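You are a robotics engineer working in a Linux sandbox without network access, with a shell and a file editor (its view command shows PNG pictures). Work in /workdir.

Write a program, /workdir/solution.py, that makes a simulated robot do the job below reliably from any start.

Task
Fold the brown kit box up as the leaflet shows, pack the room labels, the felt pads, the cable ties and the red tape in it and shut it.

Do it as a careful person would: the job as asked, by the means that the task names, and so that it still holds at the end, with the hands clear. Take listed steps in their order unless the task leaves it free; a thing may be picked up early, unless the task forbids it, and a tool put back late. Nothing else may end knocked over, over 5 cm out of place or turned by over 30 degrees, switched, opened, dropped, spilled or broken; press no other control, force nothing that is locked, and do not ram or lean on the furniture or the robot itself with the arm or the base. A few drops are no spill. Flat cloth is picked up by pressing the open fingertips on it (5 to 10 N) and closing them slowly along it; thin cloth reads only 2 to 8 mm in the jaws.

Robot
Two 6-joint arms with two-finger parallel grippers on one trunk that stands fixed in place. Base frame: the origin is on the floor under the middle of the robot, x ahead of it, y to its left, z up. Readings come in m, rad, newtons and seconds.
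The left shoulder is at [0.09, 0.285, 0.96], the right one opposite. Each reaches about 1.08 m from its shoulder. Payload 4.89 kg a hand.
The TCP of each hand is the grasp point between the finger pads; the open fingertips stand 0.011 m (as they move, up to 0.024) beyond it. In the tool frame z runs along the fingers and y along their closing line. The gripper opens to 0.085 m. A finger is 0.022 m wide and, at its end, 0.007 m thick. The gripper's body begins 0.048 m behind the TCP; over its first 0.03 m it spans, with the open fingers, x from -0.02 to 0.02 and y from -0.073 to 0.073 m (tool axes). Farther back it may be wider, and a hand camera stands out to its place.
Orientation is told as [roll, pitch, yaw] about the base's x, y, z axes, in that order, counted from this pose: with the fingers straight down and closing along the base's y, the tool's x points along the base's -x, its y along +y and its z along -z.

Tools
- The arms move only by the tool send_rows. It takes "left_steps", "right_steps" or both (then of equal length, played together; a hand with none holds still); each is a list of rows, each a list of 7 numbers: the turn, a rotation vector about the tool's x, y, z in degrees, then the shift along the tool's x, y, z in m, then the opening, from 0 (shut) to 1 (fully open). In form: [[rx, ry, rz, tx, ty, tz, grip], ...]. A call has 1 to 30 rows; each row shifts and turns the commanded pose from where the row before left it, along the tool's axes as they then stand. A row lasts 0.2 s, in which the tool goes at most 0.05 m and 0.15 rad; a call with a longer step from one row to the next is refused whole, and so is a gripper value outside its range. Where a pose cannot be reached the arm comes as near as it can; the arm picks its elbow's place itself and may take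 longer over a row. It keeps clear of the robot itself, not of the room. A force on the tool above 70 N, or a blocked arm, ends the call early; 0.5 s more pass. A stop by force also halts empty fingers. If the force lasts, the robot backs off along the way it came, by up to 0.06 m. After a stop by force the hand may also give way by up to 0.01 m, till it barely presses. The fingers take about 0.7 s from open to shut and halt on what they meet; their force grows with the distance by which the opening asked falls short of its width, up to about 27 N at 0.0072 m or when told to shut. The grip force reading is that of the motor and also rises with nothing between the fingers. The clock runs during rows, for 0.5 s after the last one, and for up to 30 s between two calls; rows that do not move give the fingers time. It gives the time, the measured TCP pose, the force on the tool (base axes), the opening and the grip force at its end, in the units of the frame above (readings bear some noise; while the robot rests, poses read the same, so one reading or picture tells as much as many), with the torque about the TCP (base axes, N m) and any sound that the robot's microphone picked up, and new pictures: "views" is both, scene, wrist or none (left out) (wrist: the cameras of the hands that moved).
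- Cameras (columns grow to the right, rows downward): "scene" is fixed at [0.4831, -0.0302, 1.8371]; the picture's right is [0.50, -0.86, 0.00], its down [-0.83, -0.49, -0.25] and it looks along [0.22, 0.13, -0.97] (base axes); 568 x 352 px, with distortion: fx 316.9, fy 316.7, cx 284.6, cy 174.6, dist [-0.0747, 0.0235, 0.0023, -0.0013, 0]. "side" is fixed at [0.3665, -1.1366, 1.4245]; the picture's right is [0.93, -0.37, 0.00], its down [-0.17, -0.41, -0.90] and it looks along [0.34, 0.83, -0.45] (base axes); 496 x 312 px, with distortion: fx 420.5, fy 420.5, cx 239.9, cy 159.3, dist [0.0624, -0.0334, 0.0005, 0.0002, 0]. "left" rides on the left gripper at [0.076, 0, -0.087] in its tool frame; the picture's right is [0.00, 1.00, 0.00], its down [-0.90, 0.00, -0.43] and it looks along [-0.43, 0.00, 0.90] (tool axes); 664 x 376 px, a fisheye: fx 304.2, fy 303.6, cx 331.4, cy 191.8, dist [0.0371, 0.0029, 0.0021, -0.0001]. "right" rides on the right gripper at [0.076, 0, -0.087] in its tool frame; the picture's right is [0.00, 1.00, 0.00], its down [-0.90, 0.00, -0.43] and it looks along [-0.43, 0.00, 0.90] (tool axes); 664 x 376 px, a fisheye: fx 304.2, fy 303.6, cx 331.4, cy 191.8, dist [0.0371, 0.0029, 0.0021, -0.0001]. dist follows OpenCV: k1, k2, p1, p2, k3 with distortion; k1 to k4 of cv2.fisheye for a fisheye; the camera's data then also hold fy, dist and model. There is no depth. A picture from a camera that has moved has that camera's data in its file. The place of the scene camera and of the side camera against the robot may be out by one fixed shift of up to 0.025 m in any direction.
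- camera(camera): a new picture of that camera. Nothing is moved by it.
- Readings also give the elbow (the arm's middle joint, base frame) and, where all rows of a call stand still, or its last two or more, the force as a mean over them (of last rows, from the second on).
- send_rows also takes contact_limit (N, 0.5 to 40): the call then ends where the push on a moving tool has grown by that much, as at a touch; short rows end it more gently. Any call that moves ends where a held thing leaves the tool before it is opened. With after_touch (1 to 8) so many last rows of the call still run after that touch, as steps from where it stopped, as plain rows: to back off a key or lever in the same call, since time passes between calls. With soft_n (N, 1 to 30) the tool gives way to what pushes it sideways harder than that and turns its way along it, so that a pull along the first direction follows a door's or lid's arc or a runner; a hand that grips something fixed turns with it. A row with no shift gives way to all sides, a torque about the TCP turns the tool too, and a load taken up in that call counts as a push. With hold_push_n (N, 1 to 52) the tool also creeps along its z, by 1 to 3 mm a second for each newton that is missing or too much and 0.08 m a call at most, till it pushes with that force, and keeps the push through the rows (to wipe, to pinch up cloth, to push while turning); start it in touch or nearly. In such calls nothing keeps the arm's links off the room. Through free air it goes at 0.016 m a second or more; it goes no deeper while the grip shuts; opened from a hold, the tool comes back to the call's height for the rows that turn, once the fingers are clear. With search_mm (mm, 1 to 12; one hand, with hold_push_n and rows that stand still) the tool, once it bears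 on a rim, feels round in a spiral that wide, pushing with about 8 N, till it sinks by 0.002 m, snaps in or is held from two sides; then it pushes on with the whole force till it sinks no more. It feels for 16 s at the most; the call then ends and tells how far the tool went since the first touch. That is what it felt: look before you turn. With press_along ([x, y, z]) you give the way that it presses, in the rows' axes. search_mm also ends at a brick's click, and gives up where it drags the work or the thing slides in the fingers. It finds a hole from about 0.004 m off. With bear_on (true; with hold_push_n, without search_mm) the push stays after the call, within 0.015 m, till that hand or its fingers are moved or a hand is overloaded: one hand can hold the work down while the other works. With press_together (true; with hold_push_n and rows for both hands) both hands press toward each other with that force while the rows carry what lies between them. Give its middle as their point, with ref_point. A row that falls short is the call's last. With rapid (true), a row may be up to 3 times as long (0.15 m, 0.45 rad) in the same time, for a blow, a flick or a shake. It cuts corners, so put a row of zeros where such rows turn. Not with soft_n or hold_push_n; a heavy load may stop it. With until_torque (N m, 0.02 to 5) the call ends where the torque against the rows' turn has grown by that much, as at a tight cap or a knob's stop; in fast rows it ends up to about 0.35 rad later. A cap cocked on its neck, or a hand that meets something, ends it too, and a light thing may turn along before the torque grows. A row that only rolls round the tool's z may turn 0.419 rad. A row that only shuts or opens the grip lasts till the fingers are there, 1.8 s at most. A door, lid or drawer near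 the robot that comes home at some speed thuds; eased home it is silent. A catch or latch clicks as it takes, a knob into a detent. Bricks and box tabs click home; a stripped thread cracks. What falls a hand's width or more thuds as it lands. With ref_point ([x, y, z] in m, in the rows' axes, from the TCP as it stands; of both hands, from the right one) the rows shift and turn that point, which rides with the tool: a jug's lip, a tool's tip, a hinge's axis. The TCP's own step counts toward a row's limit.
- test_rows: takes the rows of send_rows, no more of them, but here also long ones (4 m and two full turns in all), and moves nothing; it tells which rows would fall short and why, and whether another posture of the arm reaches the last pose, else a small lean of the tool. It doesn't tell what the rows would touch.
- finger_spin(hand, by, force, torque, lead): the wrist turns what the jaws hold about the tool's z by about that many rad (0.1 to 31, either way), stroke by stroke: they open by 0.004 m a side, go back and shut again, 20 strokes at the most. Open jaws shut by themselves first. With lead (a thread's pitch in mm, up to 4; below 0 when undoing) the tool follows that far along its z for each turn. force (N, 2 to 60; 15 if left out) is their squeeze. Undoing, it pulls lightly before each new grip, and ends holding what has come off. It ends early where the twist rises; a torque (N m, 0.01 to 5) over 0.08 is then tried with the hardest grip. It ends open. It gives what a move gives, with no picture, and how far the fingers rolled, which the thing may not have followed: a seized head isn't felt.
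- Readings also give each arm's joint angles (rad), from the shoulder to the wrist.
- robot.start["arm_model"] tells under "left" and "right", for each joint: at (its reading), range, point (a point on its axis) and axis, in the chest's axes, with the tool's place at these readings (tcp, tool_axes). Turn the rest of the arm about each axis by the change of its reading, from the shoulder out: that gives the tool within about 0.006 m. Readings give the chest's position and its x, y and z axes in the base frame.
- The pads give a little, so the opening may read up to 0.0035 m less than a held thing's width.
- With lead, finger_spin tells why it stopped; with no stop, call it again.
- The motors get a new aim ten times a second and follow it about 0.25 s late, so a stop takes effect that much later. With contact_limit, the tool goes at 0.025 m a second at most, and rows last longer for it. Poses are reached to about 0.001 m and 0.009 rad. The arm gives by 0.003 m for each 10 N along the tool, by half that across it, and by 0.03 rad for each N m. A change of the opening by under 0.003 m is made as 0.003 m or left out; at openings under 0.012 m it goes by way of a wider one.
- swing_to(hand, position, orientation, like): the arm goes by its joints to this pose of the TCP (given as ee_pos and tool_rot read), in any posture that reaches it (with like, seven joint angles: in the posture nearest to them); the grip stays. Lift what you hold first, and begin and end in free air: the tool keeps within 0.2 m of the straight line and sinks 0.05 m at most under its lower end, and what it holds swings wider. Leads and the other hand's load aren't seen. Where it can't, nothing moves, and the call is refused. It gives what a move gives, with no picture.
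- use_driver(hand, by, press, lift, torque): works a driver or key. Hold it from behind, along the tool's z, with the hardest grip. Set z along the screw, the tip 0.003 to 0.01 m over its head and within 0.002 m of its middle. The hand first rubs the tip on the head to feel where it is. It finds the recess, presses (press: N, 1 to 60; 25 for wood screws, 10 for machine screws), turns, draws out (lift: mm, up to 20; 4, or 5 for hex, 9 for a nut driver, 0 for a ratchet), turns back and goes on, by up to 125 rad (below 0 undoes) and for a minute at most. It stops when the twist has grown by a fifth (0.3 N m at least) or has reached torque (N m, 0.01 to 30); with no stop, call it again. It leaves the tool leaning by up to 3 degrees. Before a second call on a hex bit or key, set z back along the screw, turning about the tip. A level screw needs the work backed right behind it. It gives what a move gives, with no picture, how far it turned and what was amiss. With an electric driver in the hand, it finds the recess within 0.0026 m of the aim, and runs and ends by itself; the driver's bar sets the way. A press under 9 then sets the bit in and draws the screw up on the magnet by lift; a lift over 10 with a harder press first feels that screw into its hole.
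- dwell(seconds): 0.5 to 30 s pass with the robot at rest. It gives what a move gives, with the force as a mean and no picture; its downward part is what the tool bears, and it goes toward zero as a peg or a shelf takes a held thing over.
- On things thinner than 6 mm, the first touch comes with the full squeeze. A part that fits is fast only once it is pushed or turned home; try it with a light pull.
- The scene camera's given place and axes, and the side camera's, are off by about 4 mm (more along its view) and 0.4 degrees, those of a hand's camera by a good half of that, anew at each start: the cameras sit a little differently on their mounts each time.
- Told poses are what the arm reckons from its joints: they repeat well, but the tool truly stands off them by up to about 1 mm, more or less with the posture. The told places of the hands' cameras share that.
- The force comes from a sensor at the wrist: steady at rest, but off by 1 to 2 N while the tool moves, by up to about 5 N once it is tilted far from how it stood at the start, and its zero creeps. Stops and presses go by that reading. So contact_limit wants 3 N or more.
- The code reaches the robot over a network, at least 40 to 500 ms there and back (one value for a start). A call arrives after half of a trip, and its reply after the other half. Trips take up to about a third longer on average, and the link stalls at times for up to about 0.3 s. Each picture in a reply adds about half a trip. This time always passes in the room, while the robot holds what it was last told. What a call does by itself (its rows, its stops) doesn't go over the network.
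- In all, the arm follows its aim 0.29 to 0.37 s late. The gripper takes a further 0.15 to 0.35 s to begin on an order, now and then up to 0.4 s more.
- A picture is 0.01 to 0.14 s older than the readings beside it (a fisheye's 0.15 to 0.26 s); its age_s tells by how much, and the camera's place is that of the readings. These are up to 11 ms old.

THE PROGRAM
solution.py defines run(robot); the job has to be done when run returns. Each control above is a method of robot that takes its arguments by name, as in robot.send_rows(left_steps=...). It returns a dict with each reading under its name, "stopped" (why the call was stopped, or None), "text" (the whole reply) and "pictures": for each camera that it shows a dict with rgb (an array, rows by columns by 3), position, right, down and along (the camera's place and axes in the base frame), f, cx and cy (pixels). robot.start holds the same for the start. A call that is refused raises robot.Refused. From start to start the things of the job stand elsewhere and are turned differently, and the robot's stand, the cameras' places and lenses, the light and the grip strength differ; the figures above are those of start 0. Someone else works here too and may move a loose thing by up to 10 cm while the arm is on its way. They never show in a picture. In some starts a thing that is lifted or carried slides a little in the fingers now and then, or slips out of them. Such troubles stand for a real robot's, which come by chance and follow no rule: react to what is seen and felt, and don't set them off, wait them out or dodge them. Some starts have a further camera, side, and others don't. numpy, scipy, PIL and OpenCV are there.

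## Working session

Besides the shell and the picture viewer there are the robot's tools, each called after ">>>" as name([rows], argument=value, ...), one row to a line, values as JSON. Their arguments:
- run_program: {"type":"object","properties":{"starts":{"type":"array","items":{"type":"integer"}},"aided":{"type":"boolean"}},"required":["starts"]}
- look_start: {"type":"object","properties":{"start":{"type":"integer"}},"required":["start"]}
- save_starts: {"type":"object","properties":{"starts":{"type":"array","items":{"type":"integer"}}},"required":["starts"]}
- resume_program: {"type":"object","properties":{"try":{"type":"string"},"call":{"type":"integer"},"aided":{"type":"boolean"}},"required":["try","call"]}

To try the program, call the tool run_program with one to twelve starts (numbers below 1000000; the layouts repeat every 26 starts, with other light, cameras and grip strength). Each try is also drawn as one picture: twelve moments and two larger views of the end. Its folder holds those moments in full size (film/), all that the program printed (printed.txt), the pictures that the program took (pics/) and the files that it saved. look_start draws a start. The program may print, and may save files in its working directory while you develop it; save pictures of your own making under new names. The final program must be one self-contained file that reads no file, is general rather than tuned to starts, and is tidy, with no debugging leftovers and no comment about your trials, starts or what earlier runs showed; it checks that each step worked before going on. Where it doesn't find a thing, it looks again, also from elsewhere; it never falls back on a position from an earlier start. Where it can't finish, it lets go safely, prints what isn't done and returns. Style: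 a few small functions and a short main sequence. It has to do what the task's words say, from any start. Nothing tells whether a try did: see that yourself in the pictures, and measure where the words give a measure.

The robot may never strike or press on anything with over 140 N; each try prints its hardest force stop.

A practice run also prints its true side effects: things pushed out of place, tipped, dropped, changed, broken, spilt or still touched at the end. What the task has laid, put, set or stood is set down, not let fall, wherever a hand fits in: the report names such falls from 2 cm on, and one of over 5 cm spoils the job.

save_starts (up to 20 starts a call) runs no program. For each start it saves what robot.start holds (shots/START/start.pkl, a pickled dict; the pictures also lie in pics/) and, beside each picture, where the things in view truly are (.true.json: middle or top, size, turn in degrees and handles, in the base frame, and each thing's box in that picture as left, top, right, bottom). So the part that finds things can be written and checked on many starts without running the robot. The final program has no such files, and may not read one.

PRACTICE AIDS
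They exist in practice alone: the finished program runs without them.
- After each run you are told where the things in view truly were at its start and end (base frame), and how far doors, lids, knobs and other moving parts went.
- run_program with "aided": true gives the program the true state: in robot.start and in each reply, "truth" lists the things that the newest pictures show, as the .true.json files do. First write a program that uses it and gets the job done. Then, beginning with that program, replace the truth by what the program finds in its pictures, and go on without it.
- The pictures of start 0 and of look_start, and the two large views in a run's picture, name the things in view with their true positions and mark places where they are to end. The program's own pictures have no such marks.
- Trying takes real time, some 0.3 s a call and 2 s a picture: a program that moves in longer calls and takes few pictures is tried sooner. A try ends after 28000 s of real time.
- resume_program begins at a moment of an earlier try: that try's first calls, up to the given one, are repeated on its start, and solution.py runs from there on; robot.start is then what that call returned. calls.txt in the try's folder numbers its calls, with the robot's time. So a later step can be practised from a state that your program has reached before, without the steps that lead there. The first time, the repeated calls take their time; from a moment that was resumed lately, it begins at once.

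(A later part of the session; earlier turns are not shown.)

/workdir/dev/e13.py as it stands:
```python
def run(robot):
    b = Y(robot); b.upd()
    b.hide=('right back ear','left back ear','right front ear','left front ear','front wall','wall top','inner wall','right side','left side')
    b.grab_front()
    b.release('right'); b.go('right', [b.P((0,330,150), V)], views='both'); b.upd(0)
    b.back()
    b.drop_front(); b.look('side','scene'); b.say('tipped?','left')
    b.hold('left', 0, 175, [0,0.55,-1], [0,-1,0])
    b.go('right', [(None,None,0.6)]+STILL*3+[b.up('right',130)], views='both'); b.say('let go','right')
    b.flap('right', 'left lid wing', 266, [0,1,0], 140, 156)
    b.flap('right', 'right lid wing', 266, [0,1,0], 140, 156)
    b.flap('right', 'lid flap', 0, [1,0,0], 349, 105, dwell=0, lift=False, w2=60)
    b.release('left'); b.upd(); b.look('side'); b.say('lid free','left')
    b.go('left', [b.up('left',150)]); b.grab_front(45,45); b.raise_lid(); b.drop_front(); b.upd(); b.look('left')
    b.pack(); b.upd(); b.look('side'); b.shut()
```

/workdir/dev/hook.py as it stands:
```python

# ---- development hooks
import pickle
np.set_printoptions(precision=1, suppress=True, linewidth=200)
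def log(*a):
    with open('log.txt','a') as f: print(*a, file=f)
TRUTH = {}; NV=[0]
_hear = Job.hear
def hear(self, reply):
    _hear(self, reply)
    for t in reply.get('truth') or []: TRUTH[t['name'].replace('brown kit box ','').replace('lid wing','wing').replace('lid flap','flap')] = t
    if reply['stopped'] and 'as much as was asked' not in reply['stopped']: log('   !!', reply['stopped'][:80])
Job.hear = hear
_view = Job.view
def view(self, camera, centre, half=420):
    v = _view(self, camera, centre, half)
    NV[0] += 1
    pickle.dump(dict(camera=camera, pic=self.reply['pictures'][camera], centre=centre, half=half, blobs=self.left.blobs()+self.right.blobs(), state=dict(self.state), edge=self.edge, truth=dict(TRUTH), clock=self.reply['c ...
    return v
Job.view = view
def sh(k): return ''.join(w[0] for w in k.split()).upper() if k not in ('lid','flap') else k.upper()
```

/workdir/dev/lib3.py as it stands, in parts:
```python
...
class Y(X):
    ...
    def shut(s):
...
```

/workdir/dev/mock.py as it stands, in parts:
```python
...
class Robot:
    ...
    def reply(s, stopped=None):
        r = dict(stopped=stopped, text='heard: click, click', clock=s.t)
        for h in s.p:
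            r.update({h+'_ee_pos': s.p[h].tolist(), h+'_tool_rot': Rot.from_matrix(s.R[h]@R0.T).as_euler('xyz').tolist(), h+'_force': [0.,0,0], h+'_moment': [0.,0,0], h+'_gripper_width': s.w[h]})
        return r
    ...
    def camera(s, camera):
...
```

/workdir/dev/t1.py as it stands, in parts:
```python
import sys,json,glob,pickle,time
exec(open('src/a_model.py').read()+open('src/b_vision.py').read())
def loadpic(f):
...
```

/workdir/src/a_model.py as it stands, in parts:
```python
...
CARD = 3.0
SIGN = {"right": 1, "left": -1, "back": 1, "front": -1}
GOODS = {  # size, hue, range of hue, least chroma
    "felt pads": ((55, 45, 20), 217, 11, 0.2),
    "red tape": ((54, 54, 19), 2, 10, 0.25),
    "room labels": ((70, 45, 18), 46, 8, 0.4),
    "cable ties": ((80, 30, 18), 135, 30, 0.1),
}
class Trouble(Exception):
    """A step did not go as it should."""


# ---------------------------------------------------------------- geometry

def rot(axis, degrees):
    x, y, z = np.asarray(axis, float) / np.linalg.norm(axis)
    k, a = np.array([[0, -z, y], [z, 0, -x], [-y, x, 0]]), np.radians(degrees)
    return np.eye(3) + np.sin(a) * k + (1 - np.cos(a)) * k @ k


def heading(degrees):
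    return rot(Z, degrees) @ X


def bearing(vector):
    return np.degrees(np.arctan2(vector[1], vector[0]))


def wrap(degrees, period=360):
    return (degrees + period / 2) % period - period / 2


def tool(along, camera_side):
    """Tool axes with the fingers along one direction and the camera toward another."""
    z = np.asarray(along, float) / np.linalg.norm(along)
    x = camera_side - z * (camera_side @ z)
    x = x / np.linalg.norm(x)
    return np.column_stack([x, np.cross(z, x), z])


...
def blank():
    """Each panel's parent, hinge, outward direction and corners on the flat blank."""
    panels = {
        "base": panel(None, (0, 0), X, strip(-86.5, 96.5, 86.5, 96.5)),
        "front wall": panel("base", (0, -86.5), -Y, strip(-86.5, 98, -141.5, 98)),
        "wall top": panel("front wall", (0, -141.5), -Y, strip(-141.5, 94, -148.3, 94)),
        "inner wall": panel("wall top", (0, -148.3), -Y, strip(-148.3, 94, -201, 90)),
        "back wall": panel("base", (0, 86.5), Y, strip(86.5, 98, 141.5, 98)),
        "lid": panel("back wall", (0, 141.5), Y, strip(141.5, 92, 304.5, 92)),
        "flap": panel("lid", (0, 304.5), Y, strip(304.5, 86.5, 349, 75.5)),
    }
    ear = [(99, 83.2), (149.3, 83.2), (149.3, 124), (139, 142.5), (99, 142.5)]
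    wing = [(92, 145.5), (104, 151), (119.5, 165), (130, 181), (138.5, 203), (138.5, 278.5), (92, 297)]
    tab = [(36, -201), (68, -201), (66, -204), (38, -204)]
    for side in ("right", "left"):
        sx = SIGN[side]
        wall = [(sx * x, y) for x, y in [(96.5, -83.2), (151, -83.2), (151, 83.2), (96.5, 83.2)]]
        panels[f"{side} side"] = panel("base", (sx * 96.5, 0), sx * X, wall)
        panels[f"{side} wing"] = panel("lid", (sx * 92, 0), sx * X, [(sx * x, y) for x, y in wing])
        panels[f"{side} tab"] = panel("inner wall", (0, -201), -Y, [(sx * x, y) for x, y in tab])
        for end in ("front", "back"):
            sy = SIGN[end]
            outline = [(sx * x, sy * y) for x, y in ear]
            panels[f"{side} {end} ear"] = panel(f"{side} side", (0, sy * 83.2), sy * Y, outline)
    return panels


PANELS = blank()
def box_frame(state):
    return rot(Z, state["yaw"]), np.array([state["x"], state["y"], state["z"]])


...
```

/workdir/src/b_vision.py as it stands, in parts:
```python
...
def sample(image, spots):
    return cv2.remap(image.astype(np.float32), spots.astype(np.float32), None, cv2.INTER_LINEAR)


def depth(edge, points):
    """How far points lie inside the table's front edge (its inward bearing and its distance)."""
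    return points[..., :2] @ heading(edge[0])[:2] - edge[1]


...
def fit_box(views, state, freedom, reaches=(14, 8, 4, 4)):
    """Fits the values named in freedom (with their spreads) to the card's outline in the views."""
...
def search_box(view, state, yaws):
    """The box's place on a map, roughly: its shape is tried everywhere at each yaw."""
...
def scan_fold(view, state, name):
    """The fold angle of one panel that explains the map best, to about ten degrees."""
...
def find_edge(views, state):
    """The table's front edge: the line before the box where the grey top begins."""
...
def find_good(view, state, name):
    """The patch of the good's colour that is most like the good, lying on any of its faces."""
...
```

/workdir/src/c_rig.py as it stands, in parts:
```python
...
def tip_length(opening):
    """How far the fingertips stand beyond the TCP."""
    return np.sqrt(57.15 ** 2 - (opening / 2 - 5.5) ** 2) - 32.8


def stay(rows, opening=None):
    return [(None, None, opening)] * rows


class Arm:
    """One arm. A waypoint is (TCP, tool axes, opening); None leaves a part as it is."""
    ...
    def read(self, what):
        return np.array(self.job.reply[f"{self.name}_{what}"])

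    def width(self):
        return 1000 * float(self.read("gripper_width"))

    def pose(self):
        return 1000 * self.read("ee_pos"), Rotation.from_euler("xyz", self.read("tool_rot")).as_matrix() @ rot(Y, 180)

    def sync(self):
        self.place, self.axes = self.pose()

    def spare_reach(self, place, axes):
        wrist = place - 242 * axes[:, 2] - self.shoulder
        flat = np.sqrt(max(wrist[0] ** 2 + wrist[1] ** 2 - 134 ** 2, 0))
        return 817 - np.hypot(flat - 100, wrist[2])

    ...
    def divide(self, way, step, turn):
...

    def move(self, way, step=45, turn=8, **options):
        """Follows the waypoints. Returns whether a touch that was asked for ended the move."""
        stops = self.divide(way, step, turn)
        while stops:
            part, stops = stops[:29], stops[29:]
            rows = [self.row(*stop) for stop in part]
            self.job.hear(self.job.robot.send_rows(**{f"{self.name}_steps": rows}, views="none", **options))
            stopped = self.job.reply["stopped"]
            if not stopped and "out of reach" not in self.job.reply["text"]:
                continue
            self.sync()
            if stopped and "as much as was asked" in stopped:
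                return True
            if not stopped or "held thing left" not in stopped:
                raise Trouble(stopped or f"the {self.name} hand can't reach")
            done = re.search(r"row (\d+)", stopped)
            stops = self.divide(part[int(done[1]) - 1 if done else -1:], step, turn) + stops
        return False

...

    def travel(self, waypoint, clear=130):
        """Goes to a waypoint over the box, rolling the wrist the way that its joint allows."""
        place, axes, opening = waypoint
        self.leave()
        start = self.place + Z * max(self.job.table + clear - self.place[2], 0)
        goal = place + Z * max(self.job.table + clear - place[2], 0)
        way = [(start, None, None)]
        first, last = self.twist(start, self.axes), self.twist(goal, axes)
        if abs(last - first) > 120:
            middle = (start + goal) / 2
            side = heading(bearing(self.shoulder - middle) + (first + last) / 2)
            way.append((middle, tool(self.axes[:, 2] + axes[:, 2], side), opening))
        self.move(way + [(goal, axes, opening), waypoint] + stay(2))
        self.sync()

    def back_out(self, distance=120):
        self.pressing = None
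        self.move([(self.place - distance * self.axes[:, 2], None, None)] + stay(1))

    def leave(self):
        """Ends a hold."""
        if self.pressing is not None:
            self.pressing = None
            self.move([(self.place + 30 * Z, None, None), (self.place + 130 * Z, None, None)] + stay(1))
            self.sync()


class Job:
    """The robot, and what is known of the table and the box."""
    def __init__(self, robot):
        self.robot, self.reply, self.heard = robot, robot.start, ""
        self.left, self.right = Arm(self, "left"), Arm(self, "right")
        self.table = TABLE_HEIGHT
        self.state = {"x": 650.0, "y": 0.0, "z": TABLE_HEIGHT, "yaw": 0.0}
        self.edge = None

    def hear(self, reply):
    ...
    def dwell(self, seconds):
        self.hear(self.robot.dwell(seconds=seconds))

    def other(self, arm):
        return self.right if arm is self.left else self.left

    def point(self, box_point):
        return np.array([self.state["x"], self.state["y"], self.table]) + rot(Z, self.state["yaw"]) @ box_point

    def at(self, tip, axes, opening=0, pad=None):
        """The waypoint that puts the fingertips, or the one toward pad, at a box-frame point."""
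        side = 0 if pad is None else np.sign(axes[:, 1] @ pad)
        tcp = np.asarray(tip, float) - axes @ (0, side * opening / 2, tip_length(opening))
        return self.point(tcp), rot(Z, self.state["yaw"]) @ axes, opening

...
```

```bash
cd /workdir; python3 - <<'E'
s=open('src/a_model.py').read()
s=s.replace('''    """A step did not go as it should."""
''','''    """A step did not go as it should."""


def require(condition, otherwise):
    if not condition:
        raise Trouble(otherwise)
''')
open('src/a_model.py','w').write(s)
s=open('src/c_rig.py').read()
s=s.replace('''    def move(self, way, step=45, turn=8, **options):
        """Follows the waypoints. Returns whether a touch that was asked for ended the move."""
        stops = self.divide(way, step, turn)
''','''    def move(self, way, step=45, turn=8, carrying=False, **options):
        """Follows the waypoints. Returns whether a touch that was asked for ended the move."""
        stops = self.divide(way, step, turn)
        self.job.looked = None
''')
s=s.replace('''if not stopped or "held thing left" not in stopped:''','''if not stopped or carrying or "held thing left" not in stopped:''')
s=s.replace('''    def travel(self, waypoint, clear=130):''','''    def travel(self, waypoint, clear=130, carrying=False):''')
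s=s.replace('''self.move(way + [(goal, axes, opening), waypoint] + stay(2))''','''self.move(way + [(goal, axes, opening), waypoint] + stay(2), carrying=carrying)''')
s=s.replace('''        self.edge = None
''','''        self.edge = self.looked = None
        self.goods, self.set_folds = {}, set()
''')
s=s.replace('''    def width(self):''','''    def force(self):
        return self.read("force")

    def width(self):''')
s=s.replace('''    def other(self, arm):''','''    def expect(self, angle, *names):
        self.state.update(dict.fromkeys(names, angle))

    def other(self, arm):''')
s=s.replace('''    def at(self, tip''','''    def direction(self, box_vector):
        return rot(Z, self.state["yaw"]) @ box_vector

    def at(self, tip''').replace("return self.point(tcp), rot(Z, self.state[\"yaw\"]) @ axes, opening","return self.point(tcp), self.direction(axes), opening").replace('''self.table]) + rot(Z, self.state["yaw"]) @ box_point''','''self.table]) + self.direction(box_point)''')
open('src/c_rig.py','w').write(s)
E
cat > src/d_find.py <<'E'

# ---------------------------------------------------------------- finding the box

def camera_over(arm, point, side, height):
    """A waypoint from which the hand's camera looks down on a point, or as near as the arm gets."""
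    axes = tool(0.14 * side - Z, side)
    place = point + height * Z - axes @ (76, 0, -87)
    while arm.spare_reach(place, axes) < 15:
        place = place + 10 * heading(bearing(arm.shoulder - place))
    return place, axes, 0


def freedom(job):
    """What may have changed since the last look, and by how much."""
    loose = [name for name in PANELS if name != "base" and "tab" not in name and name not in job.set_folds]
    return {"x": 10, "y": 10, "yaw": 3, **{name: 4 if abs(job.state.get(name, 0)) > 5 else 0.7 for name in loose}}


def locate(job, view, scan=()):
    """Fits the box to a view, from where it was and from where its shape now matches best."""
    fits = []
    for start in (job.state, search_box(view, job.state, job.state["yaw"] + np.arange(-12, 13, 4))[1]):
        for name in scan:
            start = {**start, name: scan_fold(view, start, name)}
        fits.append(fit_box([view], start, {**freedom(job), **dict.fromkeys(scan, 8)}))
    state, support = max(fits, key=lambda fit: fit[1])
    if support > 40:
        job.state = state
    return support > 40


def search_room(job, camera="scene"):
    """Finds the box anywhere on the table, with a fixed camera."""
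    view = job.view(camera, (650, -100), 750)
    score, state = search_box(view, {**job.state, "x": 650.0, "y": -100.0}, range(0, 360, 5))
    require(score > 0.7, "the box is not to be seen")
    job.state = fit_box([view], state, {"x": 20, "y": 20, "yaw": 5})[0]
    return view


def look(job, arm, y, scan=()):
    """Looks at the box from above and updates its place and folds, unless nothing has moved."""
    if job.looked == (arm, y) and not scan:
        return
    for _ in range(2):
        side = job.direction(X) * np.sign(job.direction(X) @ (arm.shoulder - job.point((0, y, 0))))
        arm.travel(camera_over(arm, job.point((0, y, 0)), side, 315))
        if locate(job, job.view(arm.name, job.point((0, 70, 0))), scan):
            job.looked = arm, y
            return
        search_room(job)
    raise Trouble("the box is not where it was seen")


def park(job, arm):
    """Takes a hand to its own side, out of the other's way and out of the picture."""
    place = arm.shoulder + (520, -np.sign(arm.shoulder[1]) * 30, 40)
    arm.travel((place, tool(-Z, -X), 0))


def calibrate(job, arm, y):
    """Looks at the flat blank from three sides, to learn how the hand's camera sits."""
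    views = []
    for turn in (-85, 0, 85):
        point = job.point((0, y, 0))
        side = heading(bearing(arm.shoulder - point) + turn)
        arm.travel(camera_over(arm, point + 30 * side, side, 300))
        views.append(job.view(arm.name, job.point((0, 70, 0))))
        before = job.point((0, 70, 0))
        require(locate(job, views[-1]), "the blank is not where it was seen")
        require(len(views) == 1 or np.linalg.norm(job.point((0, 70, 0)) - before) < 12, "the blank has moved")
    mount = {(arm.name, i): 2.5 if i < 3 else 0.25 for i in range(6)}
    job.state = fit_box(views, job.state, {"x": 10, "y": 10, "yaw": 3, **mount})[0]


def feel_table(job, arm):
    """Touches the lid lightly, for the table's height."""
    axes = tool(-Z, X * np.sign(job.direction(X) @ (arm.shoulder - job.point((0, 200, 0)))))
    arm.travel(job.at((0, 200, 40), axes))
    require(arm.move([job.at((0, 200, -25), axes)], step=3, contact_limit=4), "no table was felt")
    job.table = arm.pose()[0][2] - tip_length(0) - CARD
    arm.back_out()


def survey(job):
    """Finds the blank, the table's edge and height, and roughly the goods."""
    for arm in (job.left, job.right):
        park(job, arm)
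    scene = search_room(job)
    in_scene = fit_box([scene], job.state, {"x": 20, "y": 20, "yaw": 5, "z": 15})[0]
    job.edge = find_edge([scene], in_scene)
    calibrate(job, job.right, 110)
    feel_table(job, job.right)
    error = box_frame(job.state)[1] - box_frame(in_scene)[1]
    if np.linalg.norm(error) > 45:
        raise Trouble("the blank has moved")
    for i, value in enumerate(scene.axes.T @ error):
        job.state["scene", i] = job.state.get(("scene", i), 0) + value
    job.edge = find_edge([scene], job.state)
    for name in GOODS:
        job.goods[name] = find_good(scene, job.state, name)
    park(job, job.right)
    calibrate(job, job.left, -30)

E
cat > src/e_fold.py <<'E'

# ---------------------------------------------------------------- holding and placing

DOWN = tool(-Z, X)
STATIONS = {  # the hand that works, where it looks from, where the other presses, and its lean
    "back": ("right", 145, (0, -55), (0, 0.42)),
    "front": ("left", -155, (0, 45), (0, -0.42)),
    "raise": ("right", 215, (0, 15), (0, 0.3)),
    "lid": ("right", 310, (0, 175), (0, 0.55)),
}


def hold(job, arm, spot, lean):
    """Presses the card on the table with shut fingers that lean away from the work."""
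    lean = np.array([*lean, 0])
    axes = tool(lean - Z, -lean)
    arm.travel(job.at((*spot, 130), axes))
    arm.move([job.at((*spot, 17), axes)] + stay(3))
    zero = arm.force()
    require(arm.move([job.at((*spot, -7), axes)], step=3, contact_limit=4), "nothing to hold on to")
    for _ in range(3):
        change = (arm.force() - zero - 38 * Z) * (0.25, 0.25, 0.45)
        arm.move([(arm.place + change / 2, None, None), (arm.place + change, None, None)] + stay(2))
    arm.pressing = job.point((*spot, 0))
    require(arm.force()[2] - zero[2] > 25, "the hold is too light")


def home(job):
    """The box's working place: near the edge, where both hands reach, and clear of the goods."""
    inward, along = heading(job.edge[0]), heading(job.edge[0] + 90)
    goods = [good["place"] @ along for good in job.goods.values() if good]
    sideways = min([-40] + [place - 290 for place in goods if place > 150])
    return inward * min(735, job.edge[1] + 120) + along * sideways, job.edge[0] + 180


def carry_box(job, arm, place, yaw):
    """Takes the box by its standing right side and slides it to a new place."""
    axes = tool(-Z, Y)
    arm.travel(job.at((104, 0, 110), axes, 70))
    arm.move([job.at((104, 0, 25), axes, 70), job.at((96.5, 0, 18), axes, 40)] + stay(2))
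    arm.move([job.at((96.5, 0, 14), axes)] + stay(5))
    require(1.5 < arm.width() < 6, "the side is not between the fingers")
    job.state.update(x=place[0], y=place[1], yaw=yaw)
    arm.move([job.at((96.5, 0, 15), axes)] + stay(1), step=10, turn=2.3)
    arm.move([job.at((100, 0, 20), axes, 60)] + stay(3) + [job.at((100, 0, 110), axes, 60)])


def drag_blank(job, arm, shift):
    """Draws the flat blank along under two fingertips."""
    axes = tool(-Z, Y)
    arm.travel(job.at((0, 60, 14), axes, 85))
    require(arm.move([job.at((0, 60, -8), axes, 85)], step=3, contact_limit=4), "the blank was not felt")
    start = arm.place - 2 * Z
    arm.move([(start, None, None), (start + shift, None, None)] + stay(1), step=10)
    arm.back_out()


def is_placed(job):
    place, yaw = home(job)
    return np.linalg.norm((job.point((0, 0, 0)) - place)[:2]) < 12 and abs(wrap(job.state["yaw"] - yaw)) < 3


def prepare(job, station, place=True):
    """Has the box in its place, held by one hand and freshly seen. Returns the other hand."""
    name, y, spot, lean = STATIONS[station]
    arm = getattr(job, name)
    holder = job.other(arm)
    for _ in range(4):
        look(job, arm, y)
        if holder.pressing is not None and np.linalg.norm(holder.pressing - job.point((*spot, 0))) < 15:
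            return arm
        if place and not is_placed(job):
            park(job, job.left)
            carry_box(job, job.right, *home(job))
        else:
            hold(job, holder, spot, lean)
    raise Trouble("the box won't stay in its place")


# ---------------------------------------------------------------- folding

class Flap:
    """Waypoints for the outer one of two open fingers at a flap of the flat blank."""

    def __init__(self, job, foot, outward, length, camera_side):
        self.job, self.foot, self.outward, self.length = job, np.array([*foot, 0]), outward, length
        self.axes = tool(-Z - 0.05 * outward, camera_side)

    def at(self, out, z, opening=85):
        return self.job.at(self.foot + out * self.outward + z * Z, self.axes, opening, self.outward)

    def arc(self, angle, short, dz=0, opening=85):
        """On the circle that the flap sweeps, so much short of its edge."""
        out, up, _ = (self.length - short) * heading(angle)
        return self.at(out, CARD / 2 + up + dz, opening)

    def behind(self, angle, opening=85):
        """On the flap's outer face."""
        out, up, _ = (self.length - 9.5) * heading(angle) + CARD / 2 * heading(angle - 90)
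        return self.at(out, CARD / 2 + up, opening)

    def lift(self, arm):
        """Presses the pad against the cut edge and carries the edge up to 60 degrees."""
        edge = self.length
        arm.travel(self.at(edge + 8, 12))
        zero = arm.force()
        arm.move([self.at(edge + 7, 4)] + [self.at(edge + out, -3) for out in (6, 3, -1.5, -6)] + stay(2))
        arm.move([self.at(edge - 6, 10)] + stay(3))
        require((arm.force() - zero) @ self.job.direction(self.outward) > 2.5, "the edge did not come up")
        arm.move([self.arc(angle, 6, -2) for angle in range(18, 61, 6)])

    def slide_under(self, arm):
        """Gets under a flap that stands off the table already, and takes it to 60 degrees."""
        arm.travel(self.at(self.length + 8, 30))
        way = [self.at(self.length + 8, 5), self.at(self.length - 12, 5)]
        arm.move(way + [self.behind(angle) for angle in (20, 35, 50, 60)], step=20)

    def push_over(self, arm, top, seconds, narrow=35):
        """Folds the flap on to an angle, keeps it there for the crease to set, and eases it back."""
        angles = np.linspace(70, top, 14)
        arm.move([self.behind(angle, np.interp(angle, [80, 130], [85, narrow])) for angle in angles] + stay(2))
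        if seconds:
            self.job.dwell(seconds)
        out = self.length * heading(top / 2)[0] + 12
        way = [self.behind(angle, narrow) for angle in np.linspace(top, top / 2, 7)]
        arm.move(way + [self.at(out, 55, narrow), self.at(out, 110, narrow)])

    def pinch(self, arm):
        """Creases the flap, lets it spring half open and takes it by its faces, upright."""
        edge = self.length
        arm.move([self.arc(angle, 4, -1) for angle in (68, 76, 84)] + stay(2))
        arm.move([self.arc(angle, 1, -1) for angle in (70, 55, 40)] + [self.at(edge + 9, 45)], step=15)
        self.axes = tool(-Z, self.axes[:, 0])
        way = [(1.07, 0.21, 70), (0.8, 0.21, 60), (0.45, 0.36, 40), (0.18, 0.45, 15), (0.05, 0.46, 0)]
        arm.move([self.at(1.07 * edge, 45, 70)] + stay(2) + [self.at(o * edge, z * edge, w) for o, z, w in way] + stay(4), step=10)
        require(1.5 < arm.width() < 6, "the flap is not between the fingers")


def stand_flap(job, name, station, flap, top, least, seconds=10, narrow=35):
    """Folds a flap past upright until it stays at the least angle or more."""
    for extra in (0, 6, 12):
        arm = prepare(job, station, place=name != "right side")
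        if job.state.get(name, 0) < 12:
            flap.lift(arm)
        else:
            flap.slide_under(arm)
        flap.push_over(arm, top + extra, seconds, narrow)
        job.expect(0.58 * top if seconds else 0.5 * top, name)
        look(job, arm, STATIONS[station][1], [name])
        if job.state[name] >= least:
            return
    require(job.state[name] >= least - 6, f"the {name} does not stay up")


def clear_table_edge(job, y):
    """The finger can't get at a cut edge that lies right on the table's edge: draws the blank on."""
    for _ in range(4):
        look(job, job.right, STATIONS["back"][1])
        inside = depth(job.edge, job.point((151, y, 0)))
        if abs(inside) > 17 or job.state.get("right side", 0) > 12:
            return
        park(job, job.left)
        drag_blank(job, job.right, -heading(job.edge[0]) * (inside + 30) / 0.66)


def fold_side(job, side):
    if side == "right":
        clear_table_edge(job, 50)
    flap = Flap(job, (SIGN[side] * 96.5, 50), SIGN[side] * X, 54.5, Y)
    stand_flap(job, f"{side} side", "back", flap, 155, 83)


def fold_ear(job, side, end):
    """Sweeps an ear round with the shut fingers, then squeezes it toward its side."""
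    name, mirror = f"{side} {end} ear", np.array([SIGN[side], SIGN[end], 1])
    arm = prepare(job, end)

    def sweep(angle, out, z=17):
        behind = heading(angle) * mirror
        tip = (np.array([96.5, 83.2, z]) + out * heading(angle + 90)) * mirror + 12.5 * behind
        return job.at(tip, tool(-Z - 0.09 * heading(angle)[0] * behind, heading(max(angle, 30)) * mirror))

    def squeeze(x, y, opening, z=17):
        return job.at(mirror * (x, y, z), tool(-Z, Y * mirror), opening, -X * mirror)

    first = min(job.state.get(name, 0), 0) - 22
    arm.travel(sweep(first, 42, 100))
    arm.move([sweep(first, 42)] + [sweep(angle, 44) for angle in (-10, 0, 10, 20)] + stay(1))
    arm.move([sweep(angle, 48 - angle / 5) for angle in range(28, 93, 8)] + stay(1))
    way = [(70, 94, 30), (74, 92, 60), (74, 58, 60), (74, 58, 40), (72, 58, 26)]
    arm.move([squeeze(*stop) for stop in way] + stay(2), step=12)
    job.dwell(8)
    way = [(72, 58, 45), (70, 58, 60), (70, 58, 60), (70, 58, 60), (70, 100, 60), (70, 100, 60, 100)]
    arm.move([squeeze(*stop) for stop in way], step=20)
    job.expect(75, name)
    look(job, arm, STATIONS[end][1], [name])
    require(job.state[name] > 45, f"the {name} did not stay in")


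def swing_wall(job, arm, outward, radius, grip, angles, lean=0):
    """Carries a wall round its hinge by the flap at its end, which the fingers hold upright."""
    way = []
    for angle in angles:
        axes = rot(np.cross(outward, Z), lean * angle) @ DOWN
        out, up, _ = radius * heading(angle)
        way.append(job.at((86.5 + out) * outward + (CARD / 2 + up) * Z - grip * axes[:, 2], axes))
    arm.move(way + stay(2))
    require(arm.width() > 1.5, "the flap has slipped from the fingers")


def raise_front_wall(job):
    arm = prepare(job, "front")
    handle = Flap(job, (0, -145), -Y, 56, X)
    if job.state.get("inner wall", 0) + job.state.get("front wall", 0) < 12:
        handle.lift(arm)
    else:
        handle.slide_under(arm)
    job.expect(35, "inner wall")
    handle.pinch(arm)
    swing_wall(job, arm, -Y, 60.5, 24.5, range(6, 91, 6), 1 / 6)
    swing_wall(job, arm, -Y, 60.5, 24.5, (75, 60, 50), 1 / 6)
    arm.move(stay(4, 50) + [(arm.place + 70 * Z, None, None)], step=15)
    job.state.update({"front wall": 42, "wall top": 5, "inner wall": 36})
    job.expect(87, "right front ear", "left front ear")
    look(job, arm, STATIONS["front"][1], ["front wall"])
    require(job.state["front wall"] > 25, "the front wall fell back")


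def roll_front_wall(job):
    """Rolls the inner wall over the ears and presses its tabs into their slots."""
    arm = prepare(job, "front")

    def roll(y, z, lean=30, opening=45):
        return job.at((0, y, z), rot(X, lean) @ DOWN, opening, Y)

    def press(z, opening, lean=46):
        return job.at((-10, -82.5, z), rot(Y, lean) @ DOWN, opening)

    arm.travel(roll(-175, 76))
    for stop in [(-125, 82), (-95, 85), (-70, 80), (-49, 68), (-46.7, 58, 20, 44), (-50.4, 41.3, 5, 38), (-55, 34, 0, 33),
                 (-62, 28.7, 0, 26.5), (-70, 25, 0, 18), (-78, 23.5, 0, 10), (-83, 23.5, 0, 0)]:
        arm.move([roll(*stop)] + stay(2), step=8)
    arm.move(stay(2))
    require(7 < arm.width() < 13, "the inner wall is not down")
    arm.move(stay(5, 14) + [press(27, 14, 20), press(30, 14), press(16, 14)] + stay(2))
    arm.move([press(16, 9.3)] + stay(4))
    for z in np.arange(10, -20, -2.5):
        arm.move([press(z, 9.3)] + stay(3))
        if arm.force()[2] > 50:
            break
    job.dwell(8)
    arm.move([press(30, 9.3), press(30, 30)] + stay(4) + [press(30, 30, 0), press(130, 30, 0)])
    job.expect(90, "front wall", "wall top", "inner wall")
    look(job, arm, STATIONS["front"][1], ["front wall"])
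    require(job.heard.count("click") >= 2 and job.state["front wall"] > 80, "the tabs are not in their slots")
    job.set_folds = {"front wall", "wall top", "inner wall", "right side", "left side", "right front ear", "left front ear"}
    job.expect(90, *job.set_folds)


def raise_back_wall(job):
    """Folds the back wall up with the lid on it, and lays the lid back down for its own flaps."""
    arm = prepare(job, "raise")
    handle = Flap(job, (0, 304.5), Y, 44.5, X)
    if job.state.get("flap", 0) + job.state.get("back wall", 0) < 12:
        handle.lift(arm)
    else:
        handle.slide_under(arm)
    job.expect(38, "flap")
    handle.pinch(arm)
    swing_wall(job, arm, Y, 220, 19, range(6, 91, 6))
    swing_wall(job, arm, Y, 220, 19, range(84, -1, -6))
    hold(job, job.other(arm), *STATIONS["lid"][2:])
    arm.move(stay(4, 55) + [(arm.place + 100 * Z, None, None)])


def fold_wing(job, side):
    flap = Flap(job, (SIGN[side] * 92, 262), SIGN[side] * X, 47, Y)
    stand_flap(job, f"{side} wing", "lid", flap, 157, 85)


def fold_flap(job):
    """The flap keeps some of its spring: that is what holds the lid shut."""
    stand_flap(job, "flap", "lid", Flap(job, (0, 304.5), Y, 44.5, X), 105, 40, seconds=0, narrow=60)

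E
cat > src/f_pack.py <<'E'

# ---------------------------------------------------------------- the lid

def rising(degrees):
    """The direction that points toward the lid's end and rises by an angle."""
    return rot(X, degrees) @ Y


def on_lid(wall, lid, distance, outside=0):
    """A point on the lid, so far from its hinge, for these folds of the back wall and the lid."""
    return (0, 86.5, CARD / 2) + 55 * rising(wall) + distance * rising(wall + lid) + outside * rising(wall + lid - 90)


def grab_front_wall(job, arm):
    """Steadies the box by its front wall, with the hand leaning out of the lid's way."""
    axes = rot(Y, 45) @ DOWN
    arm.travel(job.at((45, -83, 28) - 110 * axes[:, 2], axes, 40))
    arm.move([job.at((45, -83, 28), axes, 40)] + stay(2) + stay(6, 0))
    require(7 < arm.width() < 13, "the front wall is not between the fingers")


def release_front_wall(arm):
    arm.move(stay(4, 28))
    arm.back_out(130)


def open_lid(job):
    """Folds the back wall and the lid up, so that they stand open."""
    arm, holder = job.right, job.left
    look(job, arm, STATIONS["lid"][1])
    holder.leave()
    look(job, arm, STATIONS["lid"][1], ["back wall"])
    grab_front_wall(job, holder)
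    axes = tool(-rising(50), Y)

    def push(wall, lid, distance):
        return job.at(on_lid(wall, lid, distance, 2) - 11 * rising(140), axes)

    def wedge(wall, lid):
        return job.at(on_lid(wall, lid, 163) - 13 * rising(140) - 20 * rising(50), axes)

    arm.travel(job.at((0, 380, 150), axes))
    arm.move([job.at((0, 360, 9), axes), job.at((0, 318, 9), axes)] + stay(2), step=30)
    way = [wedge(*folds) for folds in ((9, 0), (20, 3), (28, 6), (36, 9))]
    way += [push(wall, 10, distance) for wall, distance in ((45, 140), (55, 135), (65, 130), (75, 125), (82, 120), (90, 120))]
    arm.move(way + [push(90, 25, 120), push(90, 38, 120)], step=30)
    job.dwell(8)
    arm.move([push(90, 20, 120)] + [push(wall, 10, 120) for wall in (90, 75, 60, 45)] + [job.at((0, 340, 130), axes)])
    release_front_wall(holder)
    park(job, arm)
    job.state.update({"back wall": 42, "lid": 18})
    look(job, holder, -100, ["back wall"])
    require(job.state["back wall"] > 25, "the lid does not stand open")


def shut_lid(job):
    """One hand brings the lid over and backs the wall; the other tucks the flap in and presses."""
    back, front = job.right, job.left
    look(job, front, -100)
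    grab_front_wall(job, front)

    def upper_finger(wall, lid, distance, rise):
        bulge = 7 * max(0, np.sin(np.radians(rise + 90 - wall - lid)))
        return job.at(on_lid(wall, lid, distance, 2 + bulge), tool(-rising(rise), X), 85, Z)

    def lower_finger(rise, y=89, z=48):
        return job.at((0, y, z), tool(-rising(rise), X), 85, -Z)

    def tuck(gap, flap):
        tip = on_lid(90, 90 - gap, 163) + 28 * rising(180 - gap + flap) + CARD / 2 * rising(90 - gap + flap)
        return job.at(tip - 11 * rising(13), slanted)

    slanted, upright = tool(-rising(103), -Y), tool(-Z, -Y)
    back.travel(job.at((0, 330, 150), tool(-rising(30), X), 85))
    back.move([upper_finger(40, 10, 100, 30)] + stay(1))
    way = [(55, 12, 100, 30), (70, 14, 95, 35), (82, 16, 90, 40), (90, 22, 85, 45), (90, 35, 80, 50), (90, 48, 78, 54)]
    back.move([upper_finger(*stop) for stop in way] + [lower_finger(57)] + stay(2), step=20)
    job.state.update({"back wall": 50, "lid": 35})
    release_front_wall(front)
    front.travel(job.at((60, -150, 190), slanted))
    front.move([tuck(32, 25)] + stay(2))
    for stop in ((28, 55), (27, 70), (27, 85), (27, 98), (25, 106), (20, 106), (16, 106), (13, 106)):
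        front.move([tuck(*stop)] + stay(2), step=8)
    back.move([lower_finger(68)] + stay(2), turn=3)
    front.move([job.at((0, -105, 70), slanted), job.at((0, -105, 125), slanted), job.at((0, -70, 125), upright)], step=20)
    front.move([job.at((0, -74, 85), upright), job.at((0, -79, 62), upright)] + stay(2), step=6)
    zero = front.force()
    for z in range(57, 35, -3):
        front.move([job.at((0, -79, z), upright)] + stay(3))
        if front.force()[2] - zero[2] > 30:
            break
    job.dwell(10)
    front.move([job.at((0, -79, 70), upright), job.at((0, -130, 170), upright)], step=20)
    back.move([lower_finger(68, 100, 55), lower_finger(68, 160, 150)], step=20)
    park(job, back)
    job.expect(90, "back wall", "lid", "flap", "right back ear", "left back ear")
    look(job, front, -100, ["lid"])
    require(job.state["back wall"] + job.state["lid"] > 174, "the lid does not stay shut")


# ---------------------------------------------------------------- packing

SLOTS = {"felt pads": (-42, 27, 0), "red tape": (-35, -32, -90), "room labels": (42, 29, 0), "cable ties": (42, -28, 0)}


def grip_over(job, arm, good, z, opening):
    """The waypoint with the fingertips across a good, so high over its foot."""
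    toward = bearing(arm.shoulder - good["place"])
    axes = tool(-Z, heading(toward + wrap(good["yaw"] - toward, 180)))
    return good["place"] + (job.table + 4 + z + tip_length(good["size"][1])) * Z, axes, opening


def freest_yaw(job, view, good):
    """The way to take a round good that leaves the fingers the most room."""
    pads = np.array([(x, side * y, 0) for x in range(-14, 15, 4) for y in range(38, 56, 3) for side in (1, -1)])
    middle = good["place"] + (job.state["z"] + 15) * Z

    def room(yaw):
        spots = view.spots(middle + pads @ rot(Z, yaw).T, job.state)[None]
        return (sample(view.table, spots) + 0.8 * sample(~view.seen, spots)).mean() - 0.001 * abs(yaw - good["yaw"])

    return max(good["yaw"] + np.arange(-90, 90, 10), key=room)


def hover(job, arm, name):
    """Brings the open hand over a good, looking until the good is seen right under it."""
    good = job.goods[name]
    for _ in range(4):
        arm.travel(grip_over(job, arm, good, 115, min(good["size"][1] + 24, 85)))
        view = job.view(arm.name, good["place"], 220)
        seen = find_good(view, job.state, name)
        require(seen, f"the {name} can't be seen")
        if name == "red tape":
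            seen["yaw"] = freest_yaw(job, view, {**seen, "yaw": good["yaw"]})
        moved, good = np.linalg.norm(seen["place"] - good["place"]), seen
        job.goods[name] = good
        if moved < 8 and good["fit"] > 0.75:
            break
    return good


def pack(job, name):
    arm = job.left
    good = hover(job, arm, name)
    width = good["size"][1]
    arm.travel(grip_over(job, arm, good, 35, min(width + 22, 85)), clear=0)
    require(not arm.move([grip_over(job, arm, good, 6, None)], step=5, contact_limit=8), f"no room beside the {name}")
    arm.move(stay(5, 0))
    require(abs(arm.width() - width) < 5, f"the {name} is not between the fingers")
    x, y, turn = SLOTS[name]

    def put(z, opening):
        return *job.at((x, y, z), rot(Z, turn) @ DOWN, width)[:2], opening

    arm.travel(put(40, 0), clear=100, carrying=True)
    arm.move([put(8, 0)], step=4, contact_limit=4, carrying=True)
    require(arm.width() > width - 8, f"the {name} has slipped")
    arm.move(stay(4, width + 9) + [put(110, None)])
    job.goods[name] = {**good, "place": job.point((x, y, 0)) * (1, 1, 0)}

E
cat > src/g_main.py <<'E'

# ---------------------------------------------------------------- the job

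def let_go(job):
    """Opens the fingers and draws both hands back along them."""
    for arm in sorted((job.left, job.right), key=lambda arm: arm.pressing is not None):
        try:
            arm.sync()
            if arm.place[2] < job.table + 200:
                if arm.pressing is None:
                    arm.move(stay(4, min(max(arm.width() + 10, 30), 85)))
                arm.back_out(100)
        except (Trouble, job.robot.Refused):
            arm.sync()


def attempt(job, step, *details, tries=4):
    """Does a step, and begins it again after a trouble."""
    title = " ".join([step.__name__.replace("_", " "), *details])
    for _ in range(tries):
        try:
            return step(job, *details)
        except (Trouble, job.robot.Refused) as trouble:
            print(f"{title}: {trouble}")
            let_go(job)
    raise Trouble(title)


def run(robot):
    job = Job(robot)
    try:
        attempt(job, survey)
        for side in ("right", "left"):
            attempt(job, fold_side, side)
        for end in ("back", "front"):
            for side in ("right", "left"):
                attempt(job, fold_ear, side, end)
        attempt(job, raise_front_wall)
        attempt(job, roll_front_wall)
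        attempt(job, raise_back_wall)
        for side in ("left", "right"):
            attempt(job, fold_wing, side)
        attempt(job, fold_flap)
        attempt(job, open_lid)
        for name in GOODS:
            attempt(job, pack, name)
        attempt(job, shut_lid)
        print("The box is folded, packed and shut.")
    except Trouble as step:
        print(f"Not done: {step}, and the steps after it.")
E
cat >> dev/hook.py <<'E'
import sys
MOCK = False
def flog(*a):
    with open('moves.txt','a') as f: print(*a, file=f)
def caller():
    f = sys._getframe(2); out = []
    while f and len(out) < 2:
        if f.f_code.co_name not in ('move','travel','dbg_move','back_out','dbg_look'): out.append('%s:%d' % (f.f_code.co_name, f.f_lineno))
        f = f.f_back
    return '<'.join(out)
def tang(): return ' '.join('%s=%.0f' % (sh(k), t['now']) for k, t in TRUTH.items() if abs(t.get('now', 0)) > 1.5)
_move = Arm.move
def dbg_move(self, *a, **k):
    try: return _move(self, *a, **k)
    finally:
        t = TRUTH.get('brown kit box', {})
        flog('c%d t%.0f' % (NC[0], self.job.reply['clock']), self.name[0], caller(), 'e', np.round(self.pose()[0]-self.place).astype(int), 'F', self.force(), 'w%.1f' % self.width(), t.get('centre'), t.get('yaw'), t.get('tilt'), tang())
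Arm.move = dbg_move
NC = [0]; _hear2 = Job.hear
def hear2(self, reply):
    NC[0] += 1; _hear2(self, reply)
Job.hear = hear2
_locate = locate
def locate(job, view, scan=()):
    ok = _locate(job, view, scan); s = job.state; t = TRUTH.get('brown kit box')
    if t and not MOCK:
        off = ' '.join('%s=%.0f/%.0f' % (sh(k), s.get(k,0), TRUTH[k]['now']) for k in PANELS if k in TRUTH and (k in scan or abs(s.get(k,0)-TRUTH[k]['now']) > 5))
        log('  v%d' % NV[0], view.camera[0], '' if ok else 'LOST', 'err', np.array([s['x']-1000*t['centre'][0], s['y']-1000*t['centre'][1], wrap(s['yaw']-t['yaw'])]), off)
    else: log('  v%d' % NV[0], view.camera[0], '' if ok else 'LOST', '%.0f %.0f %.1f' % (s['x'], s['y'], s['yaw']), ' '.join('%s=%.0f' % (sh(k), s[k]) for k in scan))
    return ok
_attempt = attempt
def attempt(job, step, *details, **k):
    def wrapped(job, *d):
        log('c%d t%.0f' % (NC[0], job.reply['clock']), step.__name__, *d)
        try: return step(job, *d)
        except Exception as e:
            log('  TROUBLE c%d' % NC[0], repr(e)[:150]); raise
        finally: pickle.dump(dict(state=job.state, table=job.table, edge=job.edge, goods=job.goods, set_folds=job.set_folds, heard=job.heard, arms={a.name: (a.place, a.axes, a.opening, a.pressing) for a in (job.left, job.right)}), open('job%03d.pkl' % NC[0], 'wb'))
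    wrapped.__name__ = step.__name__
    return _attempt(job, wrapped, *details, **k)
E
dev/mk; python3 dev/mock.py 9; cat /tmp/mock/log.txt | cut -c1-100 | head -70
```

```text
  WARN near limit left [ 0.2  1.2  0.2  1.3  1.2 -1.6] move:423<dbg_move:1141<travel:453<hold:629
  WARN unreachable left (array([0.9, 0. , 0.9]), array([ 0.2,  1.4,  0. ,  1.2,  1.2, -1.9])) move:423<dbg_move:1141<travel:453<hold:629
  WARN near limit left [ 0.2  1.3  0.2  1.4  1.2 -2. ] move:423<dbg_move:1141<hold:630<prepare:688
  WARN near limit left [ 0.2  1.3  0.2  1.4  1.2 -2. ] move:423<dbg_move:1141<leave:464<travel:444
  WARN near limit left [ 0.2  1.3  0.1  1.3  1.2 -2. ] move:423<dbg_move:1141<travel:453<look:555
The box is folded, packed and shut.
mock done: t=731 calls=243 pics=40
c0 t0 survey
  v2 r  823 -28 144.6 
  v3 r  822 -28 144.7 
  v4 r  822 -28 144.7 
  v5 l  822 -27 144.7 
  v6 l  822 -27 144.7 
  v7 l  822 -26 144.6 
c19 t40 fold_side right
  v8 r  823 -27 144.9 
  v9 r  824 -28 144.7 
  v10 r  826 -29 144.6 RS=87
c38 t89 fold_side left
  v11 r  826 -29 144.6 LS=88
c45 t116 fold_ear right back
  v12 r  826 -29 144.6 RBE=75
c53 t142 fold_ear left back
  v13 r  826 -30 144.5 LBE=75
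c61 t172 fold_ear right front
  v14 l  827 -28 144.8 
  v15 l  713 -46 179.7 
  v16 l  713 -44 179.8 
  v17 l  714 -43 180.0 RFE=75
c88 t235 fold_ear left front
  v18 l  715 -42 180.1 LFE=76
c96 t265 raise_front_wall
  v19 l  716 -41 180.2 FW=44
c106 t287 roll_front_wall
  v20 l  717 -40 180.3 FW=94
c137 t346 raise_back_wall
  v21 r  719 -35 180.1 
  v22 r  713 -41 179.4 
  v23 r  715 -41 179.0 
c171 t416 fold_wing left
  v24 r  716 -43 178.9 
  v25 r  718 -42 179.1 LW=91
c182 t449 fold_wing right
  v26 r  720 -40 179.2 RW=80
  v27 r  722 -37 179.6 RW=90
c198 t506 fold_flap
  v28 r  724 -35 179.8 FLAP=50
c204 t519 open_lid
  v29 r  726 -30 180.2 BW=11
  v30 l  727 -29 180.3 BW=41
c219 t562 pack felt pads
c229 t581 pack red tape
c239 t603 pack room labels
c249 t630 pack cable ties
c259 t654 shut_lid
  v39 l  728 -28 180.3 
  v40 l  730 -27 180.3 LID=88
```

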